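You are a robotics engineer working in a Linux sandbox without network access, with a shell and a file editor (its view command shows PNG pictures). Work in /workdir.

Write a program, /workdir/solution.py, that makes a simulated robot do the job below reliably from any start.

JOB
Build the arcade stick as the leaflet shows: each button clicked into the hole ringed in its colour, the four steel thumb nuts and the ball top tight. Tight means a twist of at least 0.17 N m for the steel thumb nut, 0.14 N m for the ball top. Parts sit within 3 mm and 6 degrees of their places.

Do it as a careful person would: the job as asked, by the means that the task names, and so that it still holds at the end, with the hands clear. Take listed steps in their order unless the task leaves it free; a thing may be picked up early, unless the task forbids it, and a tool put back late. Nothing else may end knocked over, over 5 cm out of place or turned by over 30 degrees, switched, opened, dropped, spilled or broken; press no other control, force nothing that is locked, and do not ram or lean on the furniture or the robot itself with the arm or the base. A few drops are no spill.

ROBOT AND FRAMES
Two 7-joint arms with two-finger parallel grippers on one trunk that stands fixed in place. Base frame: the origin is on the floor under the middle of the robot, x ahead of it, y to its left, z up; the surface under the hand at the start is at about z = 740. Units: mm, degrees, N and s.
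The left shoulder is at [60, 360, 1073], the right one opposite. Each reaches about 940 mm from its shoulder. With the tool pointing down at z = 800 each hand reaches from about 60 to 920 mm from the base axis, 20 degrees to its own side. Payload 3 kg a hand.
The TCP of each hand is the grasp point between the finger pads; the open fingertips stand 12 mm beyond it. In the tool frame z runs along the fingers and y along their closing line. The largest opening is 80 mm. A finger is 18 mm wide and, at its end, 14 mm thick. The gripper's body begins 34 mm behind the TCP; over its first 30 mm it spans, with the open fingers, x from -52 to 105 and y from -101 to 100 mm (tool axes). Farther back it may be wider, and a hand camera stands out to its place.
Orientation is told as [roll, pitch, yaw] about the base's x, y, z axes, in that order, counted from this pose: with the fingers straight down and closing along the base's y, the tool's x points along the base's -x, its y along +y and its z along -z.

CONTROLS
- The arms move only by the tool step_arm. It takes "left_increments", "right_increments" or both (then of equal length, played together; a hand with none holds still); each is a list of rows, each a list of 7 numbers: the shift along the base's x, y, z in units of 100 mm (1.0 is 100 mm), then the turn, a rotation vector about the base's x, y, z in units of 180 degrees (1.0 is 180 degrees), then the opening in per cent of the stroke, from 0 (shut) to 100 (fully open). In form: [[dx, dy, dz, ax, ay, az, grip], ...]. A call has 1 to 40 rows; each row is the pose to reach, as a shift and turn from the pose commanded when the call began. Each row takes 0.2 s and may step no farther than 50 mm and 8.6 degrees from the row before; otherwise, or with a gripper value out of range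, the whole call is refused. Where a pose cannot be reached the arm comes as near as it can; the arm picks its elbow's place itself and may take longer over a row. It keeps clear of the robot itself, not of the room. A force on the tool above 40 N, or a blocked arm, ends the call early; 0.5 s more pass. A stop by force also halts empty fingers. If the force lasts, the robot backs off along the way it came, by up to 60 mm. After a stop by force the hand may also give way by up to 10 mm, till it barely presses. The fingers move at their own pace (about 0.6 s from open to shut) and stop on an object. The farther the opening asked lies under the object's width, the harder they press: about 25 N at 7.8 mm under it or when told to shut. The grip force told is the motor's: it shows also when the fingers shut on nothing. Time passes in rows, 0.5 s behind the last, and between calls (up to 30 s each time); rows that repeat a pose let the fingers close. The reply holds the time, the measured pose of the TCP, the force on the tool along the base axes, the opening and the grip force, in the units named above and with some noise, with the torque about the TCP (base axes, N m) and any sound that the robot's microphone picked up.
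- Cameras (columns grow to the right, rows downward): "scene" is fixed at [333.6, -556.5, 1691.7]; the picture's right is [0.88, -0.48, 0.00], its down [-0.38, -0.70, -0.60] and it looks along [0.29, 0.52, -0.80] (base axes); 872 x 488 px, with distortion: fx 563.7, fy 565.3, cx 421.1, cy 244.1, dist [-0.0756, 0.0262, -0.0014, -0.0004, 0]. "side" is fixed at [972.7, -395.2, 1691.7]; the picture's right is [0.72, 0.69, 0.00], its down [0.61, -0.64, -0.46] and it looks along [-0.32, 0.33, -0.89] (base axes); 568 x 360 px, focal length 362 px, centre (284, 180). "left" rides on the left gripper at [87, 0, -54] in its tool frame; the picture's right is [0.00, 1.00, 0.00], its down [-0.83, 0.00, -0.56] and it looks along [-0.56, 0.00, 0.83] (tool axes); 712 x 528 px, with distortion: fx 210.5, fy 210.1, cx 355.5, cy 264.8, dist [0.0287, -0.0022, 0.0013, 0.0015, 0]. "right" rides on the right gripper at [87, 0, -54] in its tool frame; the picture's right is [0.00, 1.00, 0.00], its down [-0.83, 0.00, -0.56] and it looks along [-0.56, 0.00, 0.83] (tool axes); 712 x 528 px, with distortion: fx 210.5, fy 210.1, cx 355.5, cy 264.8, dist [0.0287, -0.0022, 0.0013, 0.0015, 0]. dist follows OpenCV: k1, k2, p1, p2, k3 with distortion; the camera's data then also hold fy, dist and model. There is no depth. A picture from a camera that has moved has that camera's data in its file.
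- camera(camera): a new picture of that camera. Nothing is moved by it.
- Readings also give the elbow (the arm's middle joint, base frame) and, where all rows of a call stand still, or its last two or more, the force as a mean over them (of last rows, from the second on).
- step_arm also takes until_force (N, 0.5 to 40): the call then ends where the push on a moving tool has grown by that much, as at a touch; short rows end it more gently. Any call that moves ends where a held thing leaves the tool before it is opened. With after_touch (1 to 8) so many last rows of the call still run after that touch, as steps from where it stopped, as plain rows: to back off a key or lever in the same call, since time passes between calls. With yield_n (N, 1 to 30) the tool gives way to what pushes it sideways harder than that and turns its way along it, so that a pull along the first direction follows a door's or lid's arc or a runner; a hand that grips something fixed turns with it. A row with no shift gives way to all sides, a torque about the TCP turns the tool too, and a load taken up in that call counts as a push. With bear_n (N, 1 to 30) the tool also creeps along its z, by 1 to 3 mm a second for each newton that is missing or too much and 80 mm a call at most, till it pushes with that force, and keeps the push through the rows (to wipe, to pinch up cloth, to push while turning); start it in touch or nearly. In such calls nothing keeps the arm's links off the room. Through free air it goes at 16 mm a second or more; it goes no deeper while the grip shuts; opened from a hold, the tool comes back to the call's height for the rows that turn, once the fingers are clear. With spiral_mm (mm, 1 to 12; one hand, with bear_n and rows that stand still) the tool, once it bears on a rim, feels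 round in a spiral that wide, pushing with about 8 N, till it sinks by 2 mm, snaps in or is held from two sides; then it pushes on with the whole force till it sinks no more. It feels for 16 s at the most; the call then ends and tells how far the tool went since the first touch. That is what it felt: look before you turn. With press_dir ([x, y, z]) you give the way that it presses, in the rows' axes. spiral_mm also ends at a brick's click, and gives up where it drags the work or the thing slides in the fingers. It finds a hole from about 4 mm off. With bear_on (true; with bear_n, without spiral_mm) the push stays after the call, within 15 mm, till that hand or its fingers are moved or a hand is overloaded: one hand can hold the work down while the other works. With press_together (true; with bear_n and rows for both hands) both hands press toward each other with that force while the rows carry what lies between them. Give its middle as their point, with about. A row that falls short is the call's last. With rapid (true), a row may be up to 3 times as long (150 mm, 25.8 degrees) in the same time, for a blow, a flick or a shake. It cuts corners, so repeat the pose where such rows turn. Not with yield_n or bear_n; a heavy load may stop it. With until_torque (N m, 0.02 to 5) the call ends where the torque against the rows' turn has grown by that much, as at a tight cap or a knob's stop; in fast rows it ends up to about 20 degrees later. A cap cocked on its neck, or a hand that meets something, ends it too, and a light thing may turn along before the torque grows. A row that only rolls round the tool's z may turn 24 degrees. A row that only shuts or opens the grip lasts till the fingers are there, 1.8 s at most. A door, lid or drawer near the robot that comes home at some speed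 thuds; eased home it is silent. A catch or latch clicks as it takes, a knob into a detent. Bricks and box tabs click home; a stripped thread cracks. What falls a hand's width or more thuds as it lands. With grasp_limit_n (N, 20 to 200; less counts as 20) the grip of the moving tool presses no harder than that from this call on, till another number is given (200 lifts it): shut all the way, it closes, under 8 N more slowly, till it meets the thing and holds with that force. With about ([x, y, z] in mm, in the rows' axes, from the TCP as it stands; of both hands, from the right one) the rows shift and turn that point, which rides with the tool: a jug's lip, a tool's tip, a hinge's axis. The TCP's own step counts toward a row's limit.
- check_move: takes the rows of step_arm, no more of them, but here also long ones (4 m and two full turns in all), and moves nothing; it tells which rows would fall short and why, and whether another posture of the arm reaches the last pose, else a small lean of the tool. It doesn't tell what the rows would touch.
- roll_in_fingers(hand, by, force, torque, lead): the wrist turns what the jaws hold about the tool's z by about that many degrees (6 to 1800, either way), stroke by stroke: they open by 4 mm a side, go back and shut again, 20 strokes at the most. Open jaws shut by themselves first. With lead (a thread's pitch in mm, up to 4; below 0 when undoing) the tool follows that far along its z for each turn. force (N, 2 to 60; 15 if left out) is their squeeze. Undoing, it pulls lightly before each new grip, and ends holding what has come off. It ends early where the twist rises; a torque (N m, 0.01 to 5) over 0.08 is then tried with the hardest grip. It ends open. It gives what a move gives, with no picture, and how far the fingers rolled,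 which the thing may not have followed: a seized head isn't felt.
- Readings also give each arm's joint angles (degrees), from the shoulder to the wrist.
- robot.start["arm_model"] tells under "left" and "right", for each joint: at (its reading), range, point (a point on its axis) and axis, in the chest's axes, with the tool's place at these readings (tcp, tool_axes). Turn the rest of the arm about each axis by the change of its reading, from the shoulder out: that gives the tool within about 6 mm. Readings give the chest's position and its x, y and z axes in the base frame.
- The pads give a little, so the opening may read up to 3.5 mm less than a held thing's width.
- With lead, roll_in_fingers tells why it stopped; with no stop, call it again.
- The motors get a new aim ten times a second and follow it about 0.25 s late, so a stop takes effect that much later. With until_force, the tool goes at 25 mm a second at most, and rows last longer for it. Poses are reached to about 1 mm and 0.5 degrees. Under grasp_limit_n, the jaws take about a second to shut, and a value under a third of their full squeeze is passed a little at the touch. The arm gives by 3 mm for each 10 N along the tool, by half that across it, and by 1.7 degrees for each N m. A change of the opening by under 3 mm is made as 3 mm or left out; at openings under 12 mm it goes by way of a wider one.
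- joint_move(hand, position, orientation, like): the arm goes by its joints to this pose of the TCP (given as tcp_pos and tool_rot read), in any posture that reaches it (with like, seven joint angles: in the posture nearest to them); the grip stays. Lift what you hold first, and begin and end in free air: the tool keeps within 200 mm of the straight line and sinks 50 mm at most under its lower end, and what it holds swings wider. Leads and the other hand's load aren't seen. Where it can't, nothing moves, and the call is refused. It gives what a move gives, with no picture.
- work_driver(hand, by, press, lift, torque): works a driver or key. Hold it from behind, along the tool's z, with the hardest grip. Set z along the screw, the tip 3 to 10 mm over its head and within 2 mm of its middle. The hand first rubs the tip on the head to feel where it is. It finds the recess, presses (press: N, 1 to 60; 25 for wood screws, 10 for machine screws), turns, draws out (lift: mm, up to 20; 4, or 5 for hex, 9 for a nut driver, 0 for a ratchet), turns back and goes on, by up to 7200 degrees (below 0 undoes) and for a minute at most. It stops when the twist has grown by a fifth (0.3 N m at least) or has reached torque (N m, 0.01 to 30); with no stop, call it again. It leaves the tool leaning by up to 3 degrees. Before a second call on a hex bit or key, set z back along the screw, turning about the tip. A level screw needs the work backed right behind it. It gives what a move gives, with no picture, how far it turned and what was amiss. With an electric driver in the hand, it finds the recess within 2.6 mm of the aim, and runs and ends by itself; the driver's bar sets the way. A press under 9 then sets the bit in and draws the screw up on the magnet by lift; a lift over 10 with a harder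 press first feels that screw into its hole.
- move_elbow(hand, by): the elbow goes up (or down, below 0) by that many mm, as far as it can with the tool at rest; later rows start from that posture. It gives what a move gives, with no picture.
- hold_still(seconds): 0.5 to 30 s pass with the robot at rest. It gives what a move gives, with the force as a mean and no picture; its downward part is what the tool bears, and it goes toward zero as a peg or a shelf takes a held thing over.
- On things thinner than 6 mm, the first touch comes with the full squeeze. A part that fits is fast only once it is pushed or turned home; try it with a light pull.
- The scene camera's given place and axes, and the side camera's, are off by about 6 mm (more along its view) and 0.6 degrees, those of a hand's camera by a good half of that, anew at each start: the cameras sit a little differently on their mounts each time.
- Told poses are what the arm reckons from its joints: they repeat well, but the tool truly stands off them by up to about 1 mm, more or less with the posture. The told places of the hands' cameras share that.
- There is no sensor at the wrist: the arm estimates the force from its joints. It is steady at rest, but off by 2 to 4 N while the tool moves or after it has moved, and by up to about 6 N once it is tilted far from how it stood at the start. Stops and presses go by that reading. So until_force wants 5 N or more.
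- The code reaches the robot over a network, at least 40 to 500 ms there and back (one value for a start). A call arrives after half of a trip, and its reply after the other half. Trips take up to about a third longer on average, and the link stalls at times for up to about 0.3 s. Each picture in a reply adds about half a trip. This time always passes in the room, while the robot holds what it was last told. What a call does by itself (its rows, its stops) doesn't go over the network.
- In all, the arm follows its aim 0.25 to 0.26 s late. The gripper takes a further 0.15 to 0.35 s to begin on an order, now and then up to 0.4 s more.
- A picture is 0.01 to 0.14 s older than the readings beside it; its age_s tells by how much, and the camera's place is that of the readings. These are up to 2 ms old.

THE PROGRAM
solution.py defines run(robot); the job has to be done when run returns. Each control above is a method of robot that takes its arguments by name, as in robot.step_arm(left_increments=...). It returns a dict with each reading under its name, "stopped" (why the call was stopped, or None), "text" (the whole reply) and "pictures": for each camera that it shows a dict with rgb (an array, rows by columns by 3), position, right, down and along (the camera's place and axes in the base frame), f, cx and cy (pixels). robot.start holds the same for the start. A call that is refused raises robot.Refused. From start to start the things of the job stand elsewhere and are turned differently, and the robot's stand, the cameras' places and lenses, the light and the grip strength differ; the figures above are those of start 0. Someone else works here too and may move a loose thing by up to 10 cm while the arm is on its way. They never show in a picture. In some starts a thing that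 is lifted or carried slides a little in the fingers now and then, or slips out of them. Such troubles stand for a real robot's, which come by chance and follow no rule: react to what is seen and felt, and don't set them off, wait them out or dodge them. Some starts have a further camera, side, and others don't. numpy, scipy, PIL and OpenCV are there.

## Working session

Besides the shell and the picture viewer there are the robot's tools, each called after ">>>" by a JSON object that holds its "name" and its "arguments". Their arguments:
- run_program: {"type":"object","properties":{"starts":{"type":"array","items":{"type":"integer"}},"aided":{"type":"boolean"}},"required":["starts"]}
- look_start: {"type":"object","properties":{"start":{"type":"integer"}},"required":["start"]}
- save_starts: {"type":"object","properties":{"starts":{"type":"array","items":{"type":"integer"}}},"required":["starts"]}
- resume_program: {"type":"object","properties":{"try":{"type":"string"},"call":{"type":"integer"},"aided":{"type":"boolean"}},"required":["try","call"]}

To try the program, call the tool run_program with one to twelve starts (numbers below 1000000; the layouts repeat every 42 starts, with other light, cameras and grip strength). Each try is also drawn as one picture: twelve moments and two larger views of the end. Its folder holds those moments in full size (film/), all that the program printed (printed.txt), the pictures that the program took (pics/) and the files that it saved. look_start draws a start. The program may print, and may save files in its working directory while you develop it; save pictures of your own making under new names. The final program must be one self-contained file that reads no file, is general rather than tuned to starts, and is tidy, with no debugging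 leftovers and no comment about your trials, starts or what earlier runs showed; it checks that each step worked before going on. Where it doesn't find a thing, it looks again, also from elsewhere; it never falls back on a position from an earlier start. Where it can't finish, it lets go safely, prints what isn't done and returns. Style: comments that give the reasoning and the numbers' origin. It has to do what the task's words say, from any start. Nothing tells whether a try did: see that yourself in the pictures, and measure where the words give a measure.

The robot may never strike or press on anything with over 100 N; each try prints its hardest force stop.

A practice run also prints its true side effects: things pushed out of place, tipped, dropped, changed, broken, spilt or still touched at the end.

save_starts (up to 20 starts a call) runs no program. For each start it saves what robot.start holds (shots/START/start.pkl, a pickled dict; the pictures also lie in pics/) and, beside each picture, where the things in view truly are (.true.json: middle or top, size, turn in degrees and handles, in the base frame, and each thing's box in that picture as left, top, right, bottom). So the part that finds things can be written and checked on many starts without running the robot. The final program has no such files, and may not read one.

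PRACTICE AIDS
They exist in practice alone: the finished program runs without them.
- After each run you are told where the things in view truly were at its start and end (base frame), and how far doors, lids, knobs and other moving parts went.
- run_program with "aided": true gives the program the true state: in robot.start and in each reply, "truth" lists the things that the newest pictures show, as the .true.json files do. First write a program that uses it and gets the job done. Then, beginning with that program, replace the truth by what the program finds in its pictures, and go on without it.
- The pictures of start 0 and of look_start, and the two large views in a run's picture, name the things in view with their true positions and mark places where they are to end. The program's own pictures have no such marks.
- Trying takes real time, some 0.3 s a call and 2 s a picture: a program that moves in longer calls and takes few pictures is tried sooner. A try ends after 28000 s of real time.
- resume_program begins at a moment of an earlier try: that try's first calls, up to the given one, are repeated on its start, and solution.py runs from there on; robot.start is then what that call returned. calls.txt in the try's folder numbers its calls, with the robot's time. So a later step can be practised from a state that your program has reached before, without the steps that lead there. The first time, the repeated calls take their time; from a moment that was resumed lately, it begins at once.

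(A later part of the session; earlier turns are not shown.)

```bash
cd /workdir/dev; wc -l src/*; cat src/h_job.py
```

```text
   233 src/a_geometry.py
   159 src/b_models.py
   193 src/c_vision.py
   404 src/d_find.py
   217 src/e_arm.py
   225 src/f_plan.py
   385 src/g_bench.py
   295 src/h_job.py
  2111 total


# ---------------------------------------------------------------- the job

PANEL_Z = RIM_Z + PANEL_TOP
LEVER_Z = 6.0
TIP_Z = LEVER_Z + SHAFT_TOP
HOVER = 20.0        # from this high a held part doesn't hide its place from the camera
STROKE = 13 * 23    # degrees, in rows of 23: what the wrist can turn with some range to spare

# Where to try next when a part lands on an edge: the middle, then two rings round it.
FEELING = [(0.0, 0.0)] + [(radius * math.cos(angle), radius * math.sin(angle)) for radius, count in ((0.8, 6), (1.6, 10))
                          for angle in np.arange(count) * 2 * math.pi / count]


@dataclasses.dataclass(eq=False)
class Seat:
    """A part's place, in the case's frame."""
    kind: Kind
    place: tuple
    entry: float            # height over the seat at which the part may first touch something
    halt: float = 0.0       # height at which lowering ends: on a thread or on catches, or to let the part fall
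    yaws: tuple = ANY_YAW   # the turns that are as good
    twist: float = 0.0      # what it is screwed down with
    squeeze: float = 200.0  # the grip's limit for that, at which the fingers slip before the thread suffers


class Job(Bench):
    def __init__(self, robot):
        super().__init__(robot)
        self.rings = {}
        self.doubts = []        # what was done, but could not be checked

    def locate(self, view, arm):
        """Fits the case, or the panel once that covers it, and moves all that is built with it."""
        base = next((part for part in self.built if part.kind is PANEL), self.built[0])
        screens = [part for part in self.built if part.kind not in (CASE, PANEL)]
        if arm.held:
            screens.append(Part(arm.held.kind, view.tool @ arm.held.pose))
        pose = slide(base.shape, base.pose, [view], 6, screens)
        pose, found = fit(base.shape, pose, [view], (2, 2, 1, 0, 0, 1), 4, screens)
        if found < 0.5:
            raise Trouble(f"the {base.kind.name} is not where it was")
        moved = upright(*pose[:3, 3], yaw_of(pose)) @ inverse(base.pose)
        for part in self.built:
            part.pose = moved @ part.pose

    def seat_pose(self, seat, yaw):
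        pose = self.built[0].pose @ upright(*seat.place, yaw)
        if seat.place[:2] == LEVER_HOLE and seat.kind is not LEVER:
            pose[:2, 3] = self.known(LEVER).pose[:2, 3]
        return pose

    def locate_shaft(self, view, arm):
        """The lever has some play in the case, so its shaft is sighted by itself."""
        lever = self.known(LEVER)
        screens = [part for part in self.built if part.kind not in (CASE, LEVER)]
        screens.append(Part(arm.held.kind, view.tool @ arm.held.pose))
        lever.pose, _ = fit(lever.shape, lever.pose, [view], (1.5, 1.5, 0, 0, 0, 0), 3, screens)

    def mount(self, seat):
        """Fetches a part, sets it in at its seat and checks that it is there."""
        fall = seat.halt if seat.kind is WASHER else 0
        grasp = self.fetch(seat.kind, [raised(self.seat_pose(seat, yaw), fall) for yaw in seat.yaws])
        arm, yaw = grasp.arm, yaw_of(inverse(self.built[0].pose) @ grasp.target)
        if seat.kind is PANEL and not self.known(PANEL_REST):
            self.fixtures.append(Part(PANEL_REST, grasp.part.pose))
        if seat.twist:      # begin with the wrist wound back as far as it goes
            yaw += YAW_PLAY - 2 - arm.twist(grasp.target @ grasp.hold)

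        def home():
            return self.seat_pose(seat, yaw) @ inverse(arm.held.pose)

        on_shaft = seat.kind in (SLEEVE, WASHER, BALL)
        if seat.kind is not PANEL:      # the panel hides the case, which was located just before
            view = self.peer(arm, home(), PEER_Z - 15)
            self.check_held(arm, view)
            self.locate(view, arm)
            if on_shaft:
                self.locate_shaft(view, arm)
        self.travel(arm, raised(home(), seat.entry + HOVER))
        view = arm.look()
        self.check_held(arm, view)
        if on_shaft:
            self.locate_shaft(view, arm)
        arm.heard = ""
        if seat.twist:
            self.start_thread(arm, seat, home())
            self.screw(arm, seat)
        else:
            self.lower(arm, seat, home())
            if seat.kind.name.endswith("button"):
                self.click(arm, home())
            self.let_go(arm, grasp.opening)
        self.built.append(Part(seat.kind, self.seat_pose(seat, yaw)))
        self.check_seated(arm)

    def check_held(self, arm, view):
        """Measures how far the held part has slid down; a thin plate may also tip between the pads."""
        held, flat = arm.held, arm.held.kind in (PANEL, BOARD, WASHER)
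        spread, reach = ((0.3, 0.2, 2, 2, 2, 0.5), 6) if flat else ((0.05, 0.05, 1, 0, 0, 0), 2.5)
        tries = [fit(held.shape, shift(*-slid * view.tool[2, :3]) @ held.pose, [view.from_tool()], spread, reach)
                 for slid in np.arange(0, 9, 1.5)]
        pose, score = max(tries, key=lambda pair: pair[1] - 0.03 * np.linalg.norm((pair[0] - held.pose)[:3, 3]))
        if score < 0.35:
            raise Trouble(f"the {held.kind.name} has shifted in the fingers")
        held.pose, held.score = pose, score

    def lower(self, arm, seat, home):
        """Lets the held part down to where it halts, and feels round where it lands on an edge."""
        height, enough = seat.entry + 2, seat.halt + min(5, (seat.entry - seat.halt) / 2)
        end = seat.halt - (0 if seat.kind is WASHER else 4)
        for x, y in FEELING:
            tool = home @ shift(x, y, 0)
            arm.move(at_height(arm.pose, home[2, 3] + height + 2), pace=8)
            arm.settle(raised(tool, height + 2))
            height = end + arm.touch(raised(tool, end), pace=1 if height - end < 16 else 2)
            if height < enough:
                return
        raise Trouble(f"the {seat.kind.name} does not go in")

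    def click(self, arm, home):
        """Pushes a button home. Its catches take at about 10 N, so the touch before may have done it."""
        for force in (18, 28):
            arm.glide([at_height(arm.pose, home[2, 3] - 12)], 1.5, until_force=force)
            if "snap" in arm.heard:
                return
        raise Trouble("no click was heard")

    def start_thread(self, arm, seat, home):
        """Sets the held part on its thread under a light push, which is 2.5 mm of the arm's give, and rubs it
        to and fro till it is held sideways. The chamfers draw it in from 1.5 mm off; friction eats 1.3 mm of a rub."""
        pushed = raised(home, seat.halt - 2.5)
        arm.move(raised(home, seat.entry + 4), pace=8)
        arm.settle(raised(home, seat.entry + 1.5))
        rubs = [pushed @ shift(*carry(turn(0, 0, angle), [0, far, 0]))
                for far in (3.8, 5.5) for angle in (0, 180, 300, 120, 240, 60, 180)]
        if not (arm.glide([pushed], 1, rest=2) or arm.glide(rubs, 1.3, until_force=9)):     # it may take with a jolt
            raise Trouble(f"the {seat.kind.name} does not take its thread")
        arm.glide([at_height(arm.pose, pushed[2, 3])], 1)

    def screw(self, arm, seat):
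        """Turns the part about its own axis, stroke by stroke, till the fingers slip on it."""
        start, hold, wide = arm.told() @ arm.held.pose, inverse(arm.held.pose), arm.held_width + 10
        first, arm.held = arm.aim_for(arm.told()), None
        strokes = math.ceil((seat.halt / PITCH + 0.5) * 360 / STROKE)

        def swing(end, stroke, opening, pause=None):
            """Rolls to an angle of the stroke, and follows the thread but for its last millimetre, which keeps
            the fingertips off the panel. First it may stand for 3 rows with another opening."""
            begin, depth = (first - arm.aim)[[5, 2]]
            way = np.linspace((begin, depth), (end, min(stroke * STROKE / 360 * PITCH, seat.halt - 1)),
                              math.ceil(abs(end - begin) / 23.01) + 1)
            aims = [arm.aim_for(raised(start @ turn(0, 0, -angle), -down) @ hold) for angle, down in way]
            arm.play(([(aims[0], pause)] * 3 if pause else [(aims[0], opening)]) + [(aim, opening) for aim in aims[1:]])

        def take_anew(stroke):
            swing(0, stroke, wide, wide)
            if abs(arm.grip(0, grasp_limit_n=seat.squeeze) - arm.held_width) > 2.5:
                raise Trouble(f"the {seat.kind.name} has come off its thread")

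        for stroke in range(strokes):
            swing(STROKE, stroke + 1, 0)
            take_anew(stroke + 1)
        for _ in range(3):
            # Fingers that shut while they turn bite harder than sliding ones: a weak grip needs that.
            if seat.kind is NUT and arm.read("finger_force") < 33:
                for blow in range(9):
                    swing((blow % 3 + 1) * STROKE / 3, strokes, 0, wide - 4)
                    if blow % 3 == 2:
                        take_anew(strokes)
            if arm.feels_twist(seat.twist):
                return
            take_anew(strokes)
            swing(STROKE, strokes, 0)
            take_anew(strokes)
        self.doubts.append(f"a {seat.kind.name} is screwed down, but its twist could not be felt")
        arm.grip(wide)

    def shows_seated(self, view, part):
        """Whether a part's edges are seen within 3 mm and 6 degrees of its place."""
        screens = [other for other in self.built if other is not part]
        pose, found = fit(part.shape, part.pose, [view], (2, 2, 0.3, 0, 0, 3 if part.kind.size[1] else 0), 5, screens)
        return found > 0.3 and gap(pose, part.pose) < 3 and abs(yaw_of(inverse(part.pose) @ pose)) < 6

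    def check_seated(self, arm):
        """Looks at the part that was just set in. If it isn't seen there, it may have fallen off."""
        part, tool = self.built[-1], arm.pose
        for height in (10, 35):
            view = self.peer(arm, tool, PEER_Z + height)
            self.locate(view, arm)
            if self.shows_seated(view, part):
                return
        self.built.remove(part)
        self.seek(arm, *part.pose[:2, 3])
        if part.kind not in self.missing():
            raise Trouble(f"the {part.kind.name} has not stayed in its place")
        self.built.append(part)
        self.doubts.append(f"a {part.kind.name} was felt to go in, but is not clearly seen in its place")

    def read_rings(self):
        """Which colour rings which big hole; the kit has two buttons of each."""
        arm, panel = self.at_work, self.known(PANEL)
        view = self.look_from(arm, *carry(panel.pose, [40, 0, 0])[:2] + [60, 0], 130, 0)
        self.locate(view, arm)
        seen = [view.colours_at(carry(panel.pose, circle(x, y, PANEL_TOP, 16.5)[0])) for x, y in BIG_HOLES]
        colours = 2 * list(BUTTONS)
        _, picks = linear_sum_assignment([[-np.mean(ring == colour) for colour in colours] for ring in seen])
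        self.rings = {hole: BUTTONS[colours[pick]] for hole, pick in zip(BIG_HOLES, picks)}

    def stand_ball(self):
        """A ball that has rolled may have its hole anywhere. It is turned between picking and putting down till it
        stands on its flat. While no hole is seen that is somewhere underneath, and any quarter turn brings it out."""
        sighted = False
        for _ in range(8):
            ball = self.stock(BALL)[0]
            if sighted and tilt_of(ball.pose) < 1:
                return
            ball.pose = ball.pose if sighted else rolled(ball, 0, 90)
            grasp = self.best_grasp([ball])
            if grasp is None:
                break
            if not self.pick(grasp):
                sighted = False
                continue
            self.put_down(grasp.arm, grasp.target @ grasp.hold, grasp.opening)
            ball, arm = self.loose[-1], grasp.arm
            views = [self.look_from(arm, *ball.middle[:2], 62, yaw * arm.side, 46) for yaw in (45, -45, -135, -225)]
            sighted &= self.follow(ball, views, 20)     # off its flat it may roll on
            ball = self.stock(BALL)[0]
            pose = find_hole(ball, views)
            if pose is not None:
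                ball.pose, sighted = pose, True
        raise Trouble("it can't be stood on its flat")

    def recover(self):
        """Empties the hand, and finds again what has fallen or was moved."""
        arm, place = self.at_work, self.at_work.told()[:2, 3]
        self.unload(arm)
        self.seek(arm, *place)

    def insist(self, seat):
        """Mounts a part; after a trouble it tidies up and tries again."""
        for attempt in range(6):
            try:
                if attempt:
                    self.recover()
                    if seat.kind is BALL:
                        self.stand_ball()
                return self.mount(seat)
            except Impasse:
                raise
            except (Trouble, ValueError) as trouble:    # a fit to next to no edges has no solution
                print(f"{seat.kind.name}: {trouble}")
        raise Trouble(f"the {seat.kind.name} could not be set in")

    def build(self):
        self.survey()
        self.insist(Seat(BOARD, (45, -5, 14), 6, yaws=(0,)))
        self.insist(Seat(LEVER, (*LEVER_HOLE, LEVER_Z), 10, yaws=(0, 90, 180, 270)))
        self.insist(Seat(PANEL, (0, 0, RIM_Z), STUD_TOP - RIM_Z, yaws=(0,)))
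        self.read_rings()
        for stud in STUDS:
            self.insist(Seat(NUT, (*stud, PANEL_Z), STUD_TOP - PANEL_Z, 6.1, twist=0.18))
        for hole in BIG_HOLES + SMALL_HOLES:
            self.insist(Seat(self.rings.get(hole, SMALL_BUTTON), (*hole, PANEL_Z - 22.6), 22, 2))
        self.insist(Seat(SLEEVE, (*LEVER_HOLE, 43.6), TIP_Z - 43.6))
        self.insist(Seat(WASHER, (*LEVER_HOLE, PANEL_Z), TIP_Z - PANEL_Z, 4))
        self.insist(Seat(BALL, (*LEVER_HOLE, TIP_Z - 8), 8, 6.5, twist=0.16, squeeze=25))

    def withdraw(self):
        """Ends with empty hands, out of the way."""
        for step in (self.unload, self.park) if self.at_work else ():
            try:
                step(self.at_work)
            except Trouble as trouble:
                print(f"While withdrawing: {trouble}")
                if isinstance(trouble, Impasse):
                    return

    def undone(self):
        counts = {kind: kind.count - sum(part.kind is kind for part in self.built) for kind in KINDS if kind not in (CASE, TRAY)}
        return [f"{count} x {kind.name}" for kind, count in counts.items() if count]


def run(robot):
    job = Job(robot)
    try:
        job.build()
    except Exception as trouble:    # whatever it was, the hand still has to let go
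        print(f"Stopped: {trouble}.")
    job.withdraw()
    for doubt in job.doubts:
        print(f"Not sure: {doubt}.")
    print(f"Not done, still to be set in: {', '.join(job.undone())}." if job.undone() else "The arcade stick is built.")
```

```bash
cd /workdir/dev; cat src/e_arm.py; cat src/g_bench.py
```

```text
# ---------------------------------------------------------------- the arms

class Trouble(Exception):
    """Something did not work out; the text says what was seen or felt."""


class Impasse(Trouble):
    """Another try would not help."""


DOWN = np.diag([-1.0, 1.0, -1.0, 1.0])      # the tool's axes when it points down with yaw 0
REACH = 714.0       # from the shoulder to the wrist, 2 mm short of a stretched arm
LOST = "the held thing left the tool"
YAW_PLAY = 152.0    # the last joint turns 164 degrees either way from its middle


def tool_pose(aim):
    """An aim is x, y, z, the lean about the base's x and y, and a yaw that counts whole turns."""
    return shift(*aim[:3]) @ turn(aim[3], aim[4], 0) @ turn(0, 0, aim[5]) @ DOWN


def raised(pose, height):
    return shift(0, 0, height) @ pose


def at_height(pose, z):
    return raised(pose, z - pose[2, 3])


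def is_steep(tool):
    return tilt_of(tool @ DOWN) > 25


def straightened(tool):
    return upright(*tool[:3, 3], yaw_of(tool @ DOWN)) @ DOWN


class Arm:
    def __init__(self, robot, name):
        self.robot, self.name, self.reply = robot, name, robot.start
        self.side = 1 if name == "left" else -1
        self.shoulder = np.array(robot.start["chest position"]) + [60, 360 * self.side, 0]
        self.aim, self.opening = self.aim_for(self.told()), float(self.read("grip_width"))
        self.mount = self.told_mount = inverse(self.told()) @ camera_pose(robot.start["pictures"][name])
        self.table_tint = None
        self.held = None        # the part in the fingers, with its pose in the tool's frame
        self.held_width = 0.0
        self.heard = ""         # the sounds since this was last cleared

    def read(self, key):
        return np.array(self.reply[f"{self.name}_{key}"], float)

    def told(self):
        pose = shift(*self.read("tcp_pos"))
        pose[:3, :3] = Rotation.from_euler("xyz", self.read("tool_rot"), degrees=True).as_matrix()
        return pose @ DOWN

    @property
    def pose(self):
        return tool_pose(self.aim)

    def to_shoulder(self, pose):
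        """From the wrist, across the tool and back along it. The wrist lies 207 behind the TCP and 88 off its axis."""
        x, y, z = (self.shoulder - pose[:3, 3]) @ pose[:3, :3]
        return math.hypot(x, y) - 88, -z - 207

    def stretch(self, pose):
        return math.hypot(*self.to_shoulder(pose))

    def bend(self, pose):
        """The sixth joint's reading with the elbow up, from the triangle of upper arm (326) and forearm (393)."""
        (across, back), far = self.to_shoulder(pose), min(max(self.stretch(pose), 70), REACH)
        return 78 - math.degrees(math.acos((393 ** 2 + far ** 2 - 326 ** 2) / (2 * 393 * far)) + math.atan2(back, across))

    def twist(self, pose):
        """About how far the last joint is from the middle of its range. The forearm is taken to
        come from the shoulder's side, and to slope down the more the elbow is bent."""
        x, y, _ = (self.shoulder + UP * 2 * max(0, REACH - self.stretch(pose)) - pose[:3, 3]) @ pose[:3, :3]
        return wrap(math.degrees(math.atan2(y, x)) + 45 * self.side)

    def aim_for(self, pose):
        level, (x, y, _) = pose @ DOWN, pose[:3, 3] - self.shoulder
        lean = unit(np.array([-level[1, 2], level[0, 2]])) * tilt_of(level)
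        wound = math.degrees(math.atan2(y, x)) - 45 * self.side + self.twist(pose)
        return np.array([*pose[:3, 3], *lean, wound + wrap(yaw_of(level) - wound)])

    def overreach(self, pose):
        """Below 0 where the arm should get there, and stays clear of where the other one is parked.
        A tool that leans outward straightens the wrist, which then runs into its ends."""
        return max(self.stretch(pose) - REACH, abs(self.twist(pose)) - YAW_PLAY - 8, -250 - pose[1, 3] * self.side,
                   min(tilt_of(pose @ DOWN) - 3, 10 - self.bend(pose)))

    def can_follow(self, poses):
        """Asks the robot, which knows its joints' ends, whether a whole way is in reach."""
        aims = self.rows_to(poses, 40)
        steps = self.steps([(aim, self.opening) for aim in aims[::-1][::1 + len(aims) // 40][::-1]])
        return "every row is in reach" in self.robot.check_move(**steps)["text"]

    def drawn_in(self, pose, reach):
        """The pose, moved back along x until the arm stretches no farther than this."""
        while self.stretch(pose) > reach and pose[0, 3] > 300:
            pose = shift(-4, 0, 0) @ pose
        return pose

    def steps(self, rows):
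        back = inverse(self.pose)
        steps = [[*(aim[:3] - self.aim[:3]) / 100, *rotvec_of(tool_pose(aim) @ back) / 180, opening / 0.8]
                 for aim, opening in rows]
        return {self.name + "_increments": np.array(steps).tolist()}

    def order(self, control, **arguments):
        try:
            self.reply = getattr(self.robot, control)(**arguments)
        except self.robot.Refused as refusal:
            raise Trouble(f"the robot refused: {refusal}") from refusal
        self.heard += f" {self.reply.get('heard', '')}"

    def play(self, rows, **guards):
        """Plays (aim, opening) rows. Gives why they were cut short, or None."""
        for first in range(0, len(rows), 40):
            batch = rows[first:first + 40]
            self.order("step_arm", **self.steps(batch), **guards)
            self.aim, self.opening = batch[-1]
            why = self.reply["stopped"] or ("out of reach" if "out of reach" in self.reply["text"] else "")
            if why:
                self.aim = self.aim_for(self.told())
            if self.held and (LOST in why or self.read("grip_width") < self.held_width / 2):
                name, self.held = self.held.kind.name, None
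                raise Trouble(f"the {name} has slipped out of the fingers")
            if why:
                return why
        return None

    def rows_to(self, poses, pace, start=None):
        """Rows of at most pace mm and 8.4 degrees."""
        rows, start = [], self.aim if start is None else start
        for end in map(self.aim_for, poses):
            way = end - start
            count = math.ceil(max(np.linalg.norm(way[:3]) / pace, (np.linalg.norm(way[3:5]) + abs(way[5])) / 8.4))
            rows += [start + way * (k + 1) / count for k in range(count)]
            start = end
        return rows or [start]

    def glide(self, poses, pace, opening=None, rest=0, **guards):
        """Goes by these poses, and stands still for rest rows. Gives why it was cut short, or None."""
        aims = self.rows_to(poses, pace)
        return self.play([(aim, self.opening if opening is None else opening) for aim in aims + aims[-1:] * rest], **guards)

    def move(self, *poses, opening=None, pace=40.0, rest=0):
        """Goes through free air, where nothing should stop it."""
        why = self.glide(poses, pace, opening, rest)
        if why and LOST in why and len(poses) == 1:     # told late, of a part that was let go on purpose
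            self.move(*poses, opening=opening, pace=pace, rest=rest)
        elif why:
            raise Trouble(f"the {self.name} arm was stopped on its way: {why}")

    def lift_elbow(self):
        """Near the shoulder the elbow swings aside and stays there, till a joint runs out of range.
        While the upper arm leans back, a small swing is enough to wind it up."""
        _, lean, swing = self.read("joint angles")[:3]
        if (45 if lean > 0 else 15) < abs(swing) < 110:
            self.order("move_elbow", hand=self.name, by=200)

    def is_wound_up(self):
        """Passing its upright, the upper arm may go half round between the first and the third joint."""
        return max(np.abs(self.read("joint angles")[[0, 2]])) > 100

    def unwind(self):
        """Takes the posture nearest to the first one; the hand swings wide, so it needs free air."""
        self.order("joint_move", hand=self.name, position=self.read("tcp_pos").tolist(),
                   orientation=self.read("tool_rot").tolist(), like=list(self.robot.start[f"{self.name}_joint angles"]))
        self.aim = self.aim_for(self.told())

    def settle(self, pose):
        """Goes to a pose and makes up for the last tenths of a millimetre, which friction leaves."""
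        self.move(pose, pace=10, rest=1)
        if gap(self.told(), pose) > 0.25:
            self.aim[:2] = self.told()[:2, 3]
            self.move(pose, rest=1)

    def touch(self, pose, force=6.0, pace=1.0):
        """Goes toward a pose till it meets something. Gives how much of the way is left.

        The joints' friction alone sometimes stops it, so a stop counts only when it comes again.
        """
        before = math.inf
        while True:
            why = self.glide([pose], pace, until_force=force)
            left = float((pose[:3, 3] - self.told()[:3, 3]) @ pose[:3, 2])
            if not why or left < 1 or left > before - 0.7:
                return left
            before = left

    def rise(self, z):
        """Goes straight up by feel. Gives False where something holds it back."""
        top = self.drawn_in(at_height(self.pose, z), REACH)
        return z <= self.aim[2] or "force" not in (self.glide([top], 5, until_force=15) or "")

    def grip(self, opening, **limit):
        """Moves the fingers alone, and gives the opening that they come to."""
        self.play([(self.aim, opening)] * 4, **limit)
        return float(self.read("grip_width"))

    def feels_twist(self, twist):
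        """Has the robot turn what is between the fingers. Gives whether that took this twist."""
        self.order("roll_in_fingers", hand=self.name, by=60, torque=twist, lead=PITCH, force=25)
        self.aim, self.opening = self.aim_for(self.told()), float(self.read("grip_width"))
        return "the twist at the wrist rose" in (self.reply["stopped"] or "")

    def look(self):
        picture = self.robot.camera(camera=self.name)["pictures"][self.name]
        tool = camera_pose(picture) @ inverse(self.told_mount)
        view = View(picture, tool, self.mount, float(self.read("grip_width")), self.table_tint)
        self.table_tint = view.table_tint
        return view


# ---------------------------------------------------------------- handling things on the bench

TRAVEL_Z = TABLE_Z + 150    # a carried lever clears the studs, and a carried sleeve the lever
SMALL_PARTS = 35            # none of them stands higher, wherever it has been moved
PARKING_Z = TABLE_Z + 340   # level with the shoulders, where a hand can swing round freely
PEER_Z = TABLE_Z + 110      # the empty fingertips clear the lever's tip by 11 mm

# Where the hands look from, counted from the case: the small parts lie to its right. Each begins
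# over bare table, which gives its camera the tint that all colours are judged against.
LOOKS = {"right": [(-220, -100), (-220, -370), (0, -370), (170, -330), (130, -110), (0, -20)],
         "left": [(-220, 130), (20, 290), (130, 130), (20, 20)]}
SWEEPS = [(-20, -60, 150, 90), (-70, 40, 150, 170), (0, 0, 170, 0)]     # later looks: shift, height and yaw


class Bench:
    """What stands where, and how to see, fetch and put down things without touching others."""

    def __init__(self, robot):
        self.robot = robot
        self.arms = [Arm(robot, "right"), Arm(robot, "left")]
        self.built = []         # the case, and the parts that are in it
        self.fixtures = []      # leaflet, tray and the panel's rest
        self.loose = []
        self.shunned = []       # tool poses at which a grasp has failed
        self.ghosts = []        # findings that a closer look or the fingers have belied
        self.upset = False      # whether anything may have fallen
        self.bare = None        # the map of bare table
        self.turning_x = math.inf       # up to here a hand may turn freely before the leaflet
        self.at_work = None
        self.sweeps = itertools.cycle(SWEEPS)

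    # ------------------------------------------------------------ getting about

    def park(self, arm):
        self.route(arm, upright(330, 560 * arm.side, PARKING_Z) @ DOWN, None if arm.held else 80)
        if arm.is_wound_up():
            arm.unwind()

    def hand_over_to(self, arm):
        """One arm works at a time; the other waits far out on its own side."""
        if self.at_work not in (None, arm):
            self.park(self.at_work)
        self.at_work = arm

    def travel(self, arm, pose, opening=None):
        self.hand_over_to(arm)
        for _ in range(2):
            if arm.is_wound_up():
                self.park(arm)
            self.route(arm, pose, opening)
            if not arm.is_wound_up():
                return

    def detour(self, arm, start, goal):
        """Stops before the case that keep a load from being over it, where it could fall in, for longer than need be."""
        case, (first, last) = self.built[0].pose, (arm.aim_for(end) for end in (start, goal))
        ends = carry(inverse(case), [first[:3], last[:3]])
        lane = [np.array([x, -110, ends[0, 2]]) for x in (-170, np.clip(ends[1, 0], -170, 170), 170)]

        def cost(stops):
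            points = np.concatenate([np.linspace(*leg, 30) for leg in itertools.pairwise([ends[0], *stops, ends[1]])])
            return np.linalg.norm(np.diff(points, axis=0), axis=1) @ (1 + 4 * np.all(np.abs(points[1:, :2]) < (150, 88), axis=1))

        stops = min((stops for count in range(3) for stops in itertools.permutations(lane, count)), key=cost)
        gone = np.cumsum(np.linalg.norm(np.diff([ends[0], *stops, ends[1]], axis=0), axis=1))
        return [tool_pose([*carry(case, stop), *(first + (last - first) * far / gone[-1])[3:]]) for stop, far in zip(stops, gone)]

    def way(self, arm, start, goal, laden=False):
        """Up, back from the leaflet and from the end of the reach, across with the hand about upright, out and down."""
        ends = [at_height(end, max(end[2, 3], TRAVEL_Z)) for end in (start, goal)]
        inner = [straightened(end) if is_steep(end) else end for end in ends]
        reach = REACH - (14 if max(tilt_of(end @ DOWN) for end in inner) < 3 else 110)
        inner = [arm.drawn_in(shift(min(0, self.turning_x - end[0, 3]), 0, 0) @ end, reach) for end in inner]
        inner[1:1] = [arm.drawn_in(stop, reach) for stop in self.detour(arm, *inner)] if laden else []
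        return [arm.drawn_in(ends[0], REACH), *inner, arm.drawn_in(ends[1], REACH), goal]

    def free_height(self, arm, tool, obstacles):
        """How high the TCP has to be to travel here. A load is kept low, so that it can't fall far."""
        if arm.held is None:
            return TRAVEL_Z
        load = carry(tool @ arm.held.pose, arm.held.shape.cloud)
        low, high = load.min(0), load.max(0)
        under = np.all((obstacles > low - 15)[:, :2] & (obstacles < high + 15)[:, :2], axis=1)
        z = tool[2, 3] - low[2] + obstacles[under, 2].max(initial=TABLE_Z + SMALL_PARTS) + 10
        while z < TRAVEL_Z and room(at_height(tool, z), arm.held_width + 2, obstacles) < 8:
< truncated lines 305-329 >
...f back == 0 or (arm.overreach(pose) < 0 and room(pose, 80, obstacles) > 8):
                self.travel(arm, arm.drawn_in(pose, REACH), opening)
                return arm.look()

    # ------------------------------------------------------------ finding things

    def look_from(self, arm, x, y, height, yaw, opening=79):
        pose = arm.drawn_in(upright(max(x, 370), y, TABLE_Z + height, yaw) @ DOWN, REACH - 14)
        twist = arm.twist(pose)
        self.travel(arm, pose @ turn(0, 0, twist - np.clip(twist, -135, 135)), opening)
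        return arm.look()

    def find_case(self):
        views = []
        for y in (-80, 120, -280):
            views += [self.look_from(self.arms[0], x, y, 190, 0) for x in (420, 580)]
            found = find_parts(views, [CASE])
            if found:
                return found[0]
        raise Trouble("no case is to be seen")

    def survey(self):
        """The first look round: finds the case, trues up both cameras on it and maps the bench."""
        for arm in self.arms:
            self.park(arm)
        case, views = self.find_case(), []
        x, y = case.pose[:2, 3]
        for arm in self.arms:
            openings = itertools.cycle((12, 46, 79))    # the pads tell most when seen at several openings
            level = [self.look_from(arm, x + dx, y + dy, 180, 0, next(openings)) for dx, dy in LOOKS[arm.name]]
            turned = [self.look_from(arm, x + dx, y + dy * arm.side, 140, yaw * arm.side, next(openings))
                      for dx, dy, yaw in ((-30, 40, 50), (-30, 40, -80), (70, 90, -165))]   # the last is over the tray
            arm.mount = calibrate(turned + level, case.pose)
            views += turned + level
        self.built = [examine(CASE, case.pose, views)]
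        plan = Plan(views)
        leaflet = find_leaflet(plan, self.built[0])
        if leaflet is None:
            raise Trouble("the leaflet is not to be seen, so the room behind the case is unknown")
        self.fixtures, self.bare = [leaflet], plan.share((TABLE,), [0]) > 0.5
        self.turning_x = carry(leaflet.pose, [-150, 0, 0])[0] - 45
        self.take_stock(views)
        if self.missing():
            self.search()

    def take_stock(self, views, least=GOOD_SCORE):
        """Forgets the loose parts that these views show to be gone, and adds those that they show."""
        for part in list(self.loose):
            screens, near = self.screens(part), [view for view in views if gap(view.camera, part.pose) < 180]
            if best_views(near, part, screens) and examine(part.kind, part.pose, near, 3, screens).score < GOOD_SCORE / 2:
                self.loose.remove(part)
        kinds = self.missing() + [TRAY] * (not self.known(TRAY))
        for part in find_parts(views, kinds, self.others(None), self.upset, self.ghosts, least):
            (self.fixtures if part.kind is TRAY else self.loose).append(part)

    def missing(self):
        return [kind for kind in KINDS if kind is not TRAY and kind.count > sum(part.kind is kind for part in self.others(None))]

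    def seek(self, arm, x, y):
        """Looks from three sides at a place where something may have fallen, and farther if it isn't there."""
        self.upset = True
        self.take_stock([self.look_from(arm, min(x, self.turning_x), y, 140, yaw * arm.side) for yaw in (60, -45, -150)])
        if self.missing():
            self.search()

    def search(self, least=GOOD_SCORE):
        """Looks over the whole bench anew, from other places and sides each time."""
        (x, y), (dx, dy, height, yaw) = self.built[0].pose[:2, 3], next(self.sweeps)
        self.take_stock([self.look_from(arm, x + u + dx, y + v - dy * arm.side, height, -yaw * arm.side)
                         for arm in self.arms for u, v in LOOKS[arm.name]], least)

    def stock(self, kind):
        """The loose parts of a kind. While there is none it searches, and is content with poorer findings."""
        for least in (GOOD_SCORE, 0.32, 0.26, None):
            parts = [part for part in self.loose if part.kind is kind]
            if parts:
                return parts
            if least:
                self.search(least)
                self.upset = True
        raise Impasse(f"no loose {kind.name} is to be seen")

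    def others(self, part):
        return [other for other in self.built + self.fixtures + self.loose if other is not part]

    def screens(self, part):
        """The things near a part that may hide some of it."""
        return [other for other in self.others(part) if other.kind not in (TRAY, LEAFLET, PANEL_REST)
                and gap(other.pose, part.pose) < 70 + (other.kind.size[0] + part.kind.size[0]) / 2]

    def follow(self, part, views, reach):
        """Brings a loose part's pose up to date from close pictures. Gives whether it is about where it was."""
        seen = examine(part.kind, part.pose, views, reach, self.screens(part))
        if seen.score < min(0.3, 0.55 * part.score):
            self.loose.remove(part)
            self.ghosts += [part] * (seen.score < 0.1)
            self.loose += find_parts(views, [part.kind], self.others(None), ghosts=self.ghosts)
            return False
        moved, part.pose = carry(inverse(part.pose) @ seen.pose, part.shape.cloud) - part.shape.cloud, seen.pose
        return np.linalg.norm(moved, axis=1).max() < 6

    # ------------------------------------------------------------ picking up and putting down

    def best_grasp(self, parts, targets=None, ignored=()):
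        """The cheapest grasp that gets one of these parts to one of the targets, or with none to a free spot."""
        errands = []
        for part in parts:
            others = [other for other in self.others(part) if other not in ignored]
            # Lying flat, the washer is taken with the fingertips pressed 1 mm onto its floor, which is no obstacle then.
            sunk = floor_under(others, *part.middle[:2]) + 1.4 - part.pose[2, 3]
            if part.kind is WASHER and 0 < sunk < 5:
                part.pose = raised(part.pose, sunk)
            planner = Planner(self.arms, part, others, self.shunned, self.way_out(part))
            found = (planner.errands(planner.grips(), targets) if targets
                     else planner.errands(planner.pinches(), self.free_places(part)))
            errands += [(grasp, planner) for grasp in found]
        errands.sort(key=lambda pair: pair[0].cost + 0.3 * (pair[0].arm is not self.at_work))
        for count, grasp in enumerate(grasp for grasp, planner in errands if planner.has_way(grasp)):
            arm, end = grasp.arm, raised(grasp.target @ grasp.hold, 4)
            self.hand_over_to(arm)
            if count == 2 or arm.is_wound_up():     # the posture that the arm is in may be what hinders it
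                self.park(arm)
            if arm.can_follow(self.way(arm, arm.pose, grasp.tool) + self.way(arm, grasp.tool, end, True)):
                return grasp
        return None

    def free_places(self, part):
        """The roomiest piece of bare table before the case, where both arms reach, at twelve yaws."""
        obstacles, (x, y) = skyline(self.others(part))[::3, :2], self.built[0].pose[:2, 3]
        spots = grid(x + span(-230, -150, 20), span(-200, 200, 20))
        margin = cv2.distanceTransform(self.bare.astype(np.uint8), cv2.DIST_L2, 3) * CELL
        cells = np.round((spots - [MAP_X[0], MAP_Y[0]]) / CELL).astype(int)
        free = np.minimum(margin[tuple(cells.T)] + 30, [np.linalg.norm(obstacles - spot, axis=1).min() for spot in spots])
        spot = spots[np.argmax(np.minimum(free, 120) - 0.1 * np.abs(spots[:, 1]))]
        return [upright(*spot, TABLE_Z, yaw) for yaw in range(0, 360, 30)]

    def known(self, kind):
        return next((part for part in self.others(None) if part.kind is kind), None)

    def peg(self):
        """The top of the washer's peg. The washer on it shows its place better than the tray does."""
        tray, washer = self.known(TRAY), self.known(WASHER)
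        if washer and washer.pose[2, 3] > TABLE_Z + 12:
            return washer.pose[:3, 3] + 6 * UP
        return carry(tray.pose, WASHER_PEG) if tray else np.zeros(3)

    def way_out(self, part):
        """The level shift that draws the board clear of the washer, which a straight lift might fling off."""
        if part.kind is not BOARD:
            return np.eye(4)
        cloud, way = (carry(part.pose, part.shape.cloud) - self.peg())[:, :2], unit((part.pose[:3, 3] - self.peg())[:2])
        return next(shift(*far * way, 0) for far in itertools.count(0, 6) if np.linalg.norm(cloud + far * way, axis=1).min() > 21)

    def is_wedged(self, part):
        """Whether the peg stands in the board's outline, or so near that the washer is jammed under the connector."""
        x, y, z = carry(inverse(part.pose), self.peg())
        return part.kind is BOARD and abs(x) < 42 and -29 < y < 20 and 3 < z < 11

    def next_grasp(self, kind, targets):
        """A grasp that mounts a part; else one that sets it aside, or first what is in its way."""
        parts = self.stock(kind)
        # One that has toppled or lies on the case comes first: it might roll off, or be in the way.
        parts = [part for part in parts if tilt_of(part.pose) > 10 or self.built[0].covers(part.middle)] or parts
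        grasp = self.best_grasp(parts, targets)
        for part in parts:
            grasp = grasp or self.best_grasp([part])
        if grasp is None:
            wish = self.best_grasp(parts[:1], ignored=self.loose)
            if wish:
                grasp = self.best_grasp([min((other for other in self.loose if other is not wish.part),
                                             key=lambda other: room(wish.tool, wish.opening, skyline([other])))])
        if grasp is None:
            self.loose = [part for part in self.loose if part not in parts]     # it may have been seen wrongly
            raise Trouble(f"there is no way to grasp the {kind.name}")
        return grasp

    def fetch(self, kind, targets):
        """Takes up a part so that it can be set in at one of the targets. Gives the grasp."""
        for _ in range(8):
            grasp = self.next_grasp(kind, targets)
            if self.pick(grasp):
                if grasp.mounts:
                    return grasp
                self.put_down(grasp.arm, grasp.target @ grasp.hold, grasp.opening)
        raise Trouble(f"the {kind.name} can't be got into a good grip")

    def pick(self, grasp):
        """Gives False, with the hand empty, where the part isn't as the grasp was planned for."""
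        arm, part, planned = grasp.arm, grasp.part, grasp.tool
        views = [self.peer(arm, straightened(planned) if is_steep(planned) else planned, PEER_Z, grasp.opening)]
        if not self.follow(part, views, 8):
            return False
        # The second picture, from just over the part, crosses the first and so fixes its height too.
        standoff = shift(0, 0, -grasp.standoff)
        over = shift(*grasp.tool[:3, 3] - planned[:3, 3]) @ planned @ standoff
        arm.move(arm.drawn_in(at_height(over, max(PEER_Z, over[2, 3])), REACH), over, pace=20, rest=2)
        views.append(arm.look())
        if not self.follow(part, views, 2):
            return False
        if self.is_wedged(part):
            raise Impasse("the board is jammed with the washer on its peg, and must not be forced")
        # A pinch keeps the slant that was checked for room; a grip has to match the part's.
        tool = grasp.tool if grasp.mounts else shift(*grasp.tool[:3, 3] - planned[:3, 3]) @ planned
        width = self.clasp(grasp, tool)
        self.loose.remove(part)
        view = arm.look()
        arm.held, arm.held_width = Part(part.kind, inverse(view.tool) @ part.pose), width
        if grasp.mounts:
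            arm.held.pose[1, 3] = inverse(grasp.hold)[1, 3]     # the fingers have drawn it to their middle
            self.fit_held(arm, view, (1, 0.4, 0.1, 0.1, 0.1, 2 if part.kind.size[1] else 0), 6 if part.kind is PANEL else 3)
        if gap(self.way_out(part), np.eye(4)) > 0:
            arm.move(raised(self.way_out(part) @ arm.pose, 1), pace=3)
        return True

    def clasp(self, grasp, tool):
        """Goes the last stretch along the fingers and shuts them. Gives their width."""
        arm, name = grasp.arm, grasp.part.kind.name
        self.shunned.append(tool)
        arm.settle(tool @ shift(0, 0, -grasp.standoff))
        if arm.touch(tool, pace=2) > 3:
            raise Trouble(f"the fingers met something on their way down to the {name}")
        width = arm.grip(0)
        if width < 1:
            self.loose.remove(grasp.part)
            self.ghosts.append(grasp.part)
        if abs(width - grasp.width) > (2 if grasp.mounts else 3.5):
            raise Trouble(f"the fingers read {width:.1f} mm on the {name}")
        self.shunned.pop()
        return width

    def fit_held(self, arm, view, spread, reach=3):
        held = arm.held
        held.pose, held.score = fit(held.shape, held.pose, [view.from_tool()], spread, reach)

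    def let_go(self, arm, opening):
        part, arm.held = Part(arm.held.kind, arm.told() @ arm.held.pose), None
        arm.move(at_height(arm.pose, arm.told()[2, 3] + 0.5), opening=opening, rest=3)
        return part

    def put_down(self, arm, tool, opening, foot=TABLE_Z):
        self.travel(arm, raised(tool, 45))
        arm.move(raised(tool, 16), pace=8)
        arm.touch(raised(tool, -8))
        part = self.let_go(arm, opening)
        if tilt_of(part.pose) < 15:
            self.loose.append(Part(part.kind, upright(*part.pose[:2, 3], foot, yaw_of(part.pose))))
        elif part.kind is BALL:
            self.loose.append(part)
        else:
            self.seek(arm, *part.middle[:2])

    def back_out(self, arm):
        """Rises over everything before it goes anywhere: what it holds may be on the shaft. Where that is caught, it lets go."""
        for _ in range(2):
            if arm.held is None:
                arm.grip(min(80, max(arm.opening, float(arm.read("grip_width")) + 8)))
            if arm.rise(TRAVEL_Z):
                return
            arm.held = None
        raise Impasse(f"the {arm.name} hand is caught")

    def unload(self, arm):
        """Empties the hand without harm: the panel goes back on its rest, anything else to a free spot."""
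        self.back_out(arm)
        rest = self.known(PANEL_REST)
        if arm.held is None:
            return
        if arm.held.kind is PANEL and rest:
            self.put_down(arm, rest.pose @ inverse(arm.held.pose), arm.held_width + 10, rest.pose[2, 3])
        else:
            hold, opening = inverse(arm.held.pose), round(arm.held_width + 10)
            lie, _ = best_lie(arm.held.shape, hold, opening)
            tools = [place @ lie @ hold for place in self.free_places(arm.held)]
            self.put_down(arm, min(tools, key=lambda tool: abs(arm.twist(tool))), opening)
```

```bash
cd /workdir/dev; cat build.py old.py x51.py; cat x31.py; cat tr.sh fl.py; ls /workdir; ls /workdir/runs 2>/dev/null | tail -30
```

```text
import glob,sys
s=''.join(open(f).read() for f in sorted(glob.glob('/workdir/dev/src/*.py')))
a=sys.argv[1:]
if a[:1]!=['final']:
    src=(glob.glob(f'/workdir/runs/{a[0]}')[0],int(a[1])) if len(a)>1 and a[0]!='-' else (None,0)
    s+=open('/workdir/dev/debug.py').read().replace("exec(open('/workdir/dev/traces.py').read())",open('/workdir/dev/traces.py').read())+f'\nRESUME={src!r}\n'
    if len(a)>2: s+=open(a[2]).read()
compile(s,'solution.py','exec'); open('/workdir/solution.py','w').write(s); print(len(s.split('\n')),'lines')
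import ast,textwrap
def use_old(upto):
    """methods of the resumed run's own solution, up to the resumed call"""
    src=open(RESUME[0]+'/solution.py').read(); src=src[:src.index('def run(robot):')]; G=globals()
    for c in ast.parse(src).body:
        if isinstance(c,ast.ClassDef) and c.name in ('Arm','Bench','Job'):
            for f in c.body:
                if isinstance(f,ast.FunctionDef) and f.name in OLD:
                    L={}; exec(ast.unparse(f),G,L); cls=G[c.name]
                    def both(*a,o=L[f.name],n=getattr(cls,f.name),**k): return (o if len(TAPE.log)<=upto else n)(*a,**k)
                    setattr(cls,f.name,both)
import ast,textwrap
def use_old(upto):
    """methods of the resumed run's own solution, up to the resumed call"""
    src=open(RESUME[0]+'/solution.py').read(); src=src[:src.index('def run(robot):')]; G=globals()
    for c in ast.parse(src).body:
        if isinstance(c,ast.ClassDef) and c.name in ('Arm','Bench','Job'):
            for f in c.body:
                if isinstance(f,ast.FunctionDef) and f.name in OLD:
                    L={}; exec(ast.unparse(f),G,L); cls=G[c.name]
                    def both(*a,o=L[f.name],n=getattr(cls,f.name),**k): return (o if len(TAPE.log)<=upto else n)(*a,**k)
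                    setattr(cls,f.name,both)
OLD=('lift_elbow','start_thread','travel','route','follow'); use_old(RESUME[1])

import random,re
START=int(re.search(r'start(\d+)',os.getcwd()).group(1)); RNG=random.Random(START); FAM=START//1000
ODDS={1:lambda k:0 if k in (BOARD,LEVER,PANEL) else 0.5 if k.name.endswith('button') and k is not BUTTONS[PALE] else 1,
      2:lambda k:k in (BOARD,LEVER), 3:lambda k:k is PANEL, 4:lambda k:k in (SLEEVE,WASHER,BALL)}.get(FAM,lambda k:0)
ARMED=[False]
def real(kind):
    out={}
    for n,k,r in TAPE.log[-12:]:
        t=r.get('truth') or []; t=t['things'] if isinstance(t,dict) else t
        for x in t:
            if 'centre' in x and all(w in x['name'] for w in kind.name.split()): out[tuple(x['centre'])]=(x['tilt'],x['yaw'])
    return ' '.join(f'{c[0]:.0f},{c[1]:.0f},{c[2]:.0f}/t{t[0]}' for c,t in out.items())
_pick=Bench.pick
def pick(s,g):
    ok=_pick(s,g)
    if ok and ARMED[0]: ARMED[0]=False; g.arm.fuse=RNG.choice([1,2,3]+list(range(1,19)))
    return ok
Bench.pick=pick
_play=Arm.play
def play(a,rows,**g):
    fuse=getattr(a,'fuse',None)
    if fuse is None or a.held is None or g: return _play(a,rows,**g)
    if fuse>=len(rows): a.fuse-=len(rows); return _play(a,rows,**g)
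    kind=a.held.kind; a.held=None; a.fuse=None
    _play(a,rows[:fuse]+[(aim,a.held_width+8) for aim,_ in rows[fuse:fuse+3]])
    say('INJECT',kind.name,pp(a.told())); LASTKIND[0]=kind
    raise Trouble(f'injected drop')
Arm.play=play; LASTKIND=[None]
_rec=Job.recover
def recover(s):
    _rec(s); k=LASTKIND[0]
    if k: say('BELIEF',k.name,' '.join(f'{p.middle.round()}/t{tilt_of(p.pose):.0f}/{p.score:.2f}' for p in s.loose if p.kind is k),'TRUE',real(k))
Job.recover=recover
_insist=Job.insist
def insist(s,seat):
    ARMED[0]=RNG.random()<ODDS(seat.kind)
    if FAM in (4,5) and (seat.kind is NUT or seat.kind.name.endswith('button')): return
    try: _insist(s,seat)
    except Trouble as e:
        if not FAM or seat.kind is PANEL: raise
        print('FAILED',seat.kind.name,e); say('FAILED',seat.kind.name,e)
        try: s.unload(s.at_work)
        except Trouble: pass
    if (FAM,seat.kind) in ((2,LEVER),(3,PANEL),(6,BOARD)): raise Trouble('end of test')
Job.insist=insist
_print=print
def print(*a,**k):
    if 'injected' not in str(a) and 'Not done' not in str(a) or not FAM: _print(*[str(x)[:110] for x in a],**k)
#!/bin/bash
grep -v " touch \| locate\|check_held\|lift_elbow\|take_stock" /workdir/runs/$1/trace.txt | awk -v a=$2 -v b=$3 '$1>=a && $1<=b' | cut -c1-${4:-150}
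import pickle,sys
L=pickle.load(open(f'../runs/{sys.argv[1]}/log.pkl','rb'))
for i in range(int(sys.argv[2]),int(sys.argv[3])):
    n,k,r=L[i]; h=next((x for x in ('left','right') if x+'_increments' in k or k.get('hand')==x),None)
    if h and r.get(h+'_tcp_pos'): print(i,n[:4],len(k.get(h+'_increments',[])),r[h+'_tcp_pos'],r[h+'_tool_rot'],'F',r[h+'_contact_force'],'w',r[h+'_grip_width'],r.get('heard') or '',(r.get('stopped') or '')[:90])
dev
pics
runs
shots
solution.py
start0
tl.py
063_start5011
064_start5011
065_start5011
066_start5005
067_start5005
068_start5005
069_start6010
069_start6013
069_start6019
069_start6026
070_start6010
071_start6010
072_start6010
073_start6010
074_start3001
074_start3002
074_start4002
074_start4004
075_start105
075_start106
075_start107
075_start108
075_start109
075_start110
075_start111
075_start112
076_start108
077_start108
078_start108
079_start112
```

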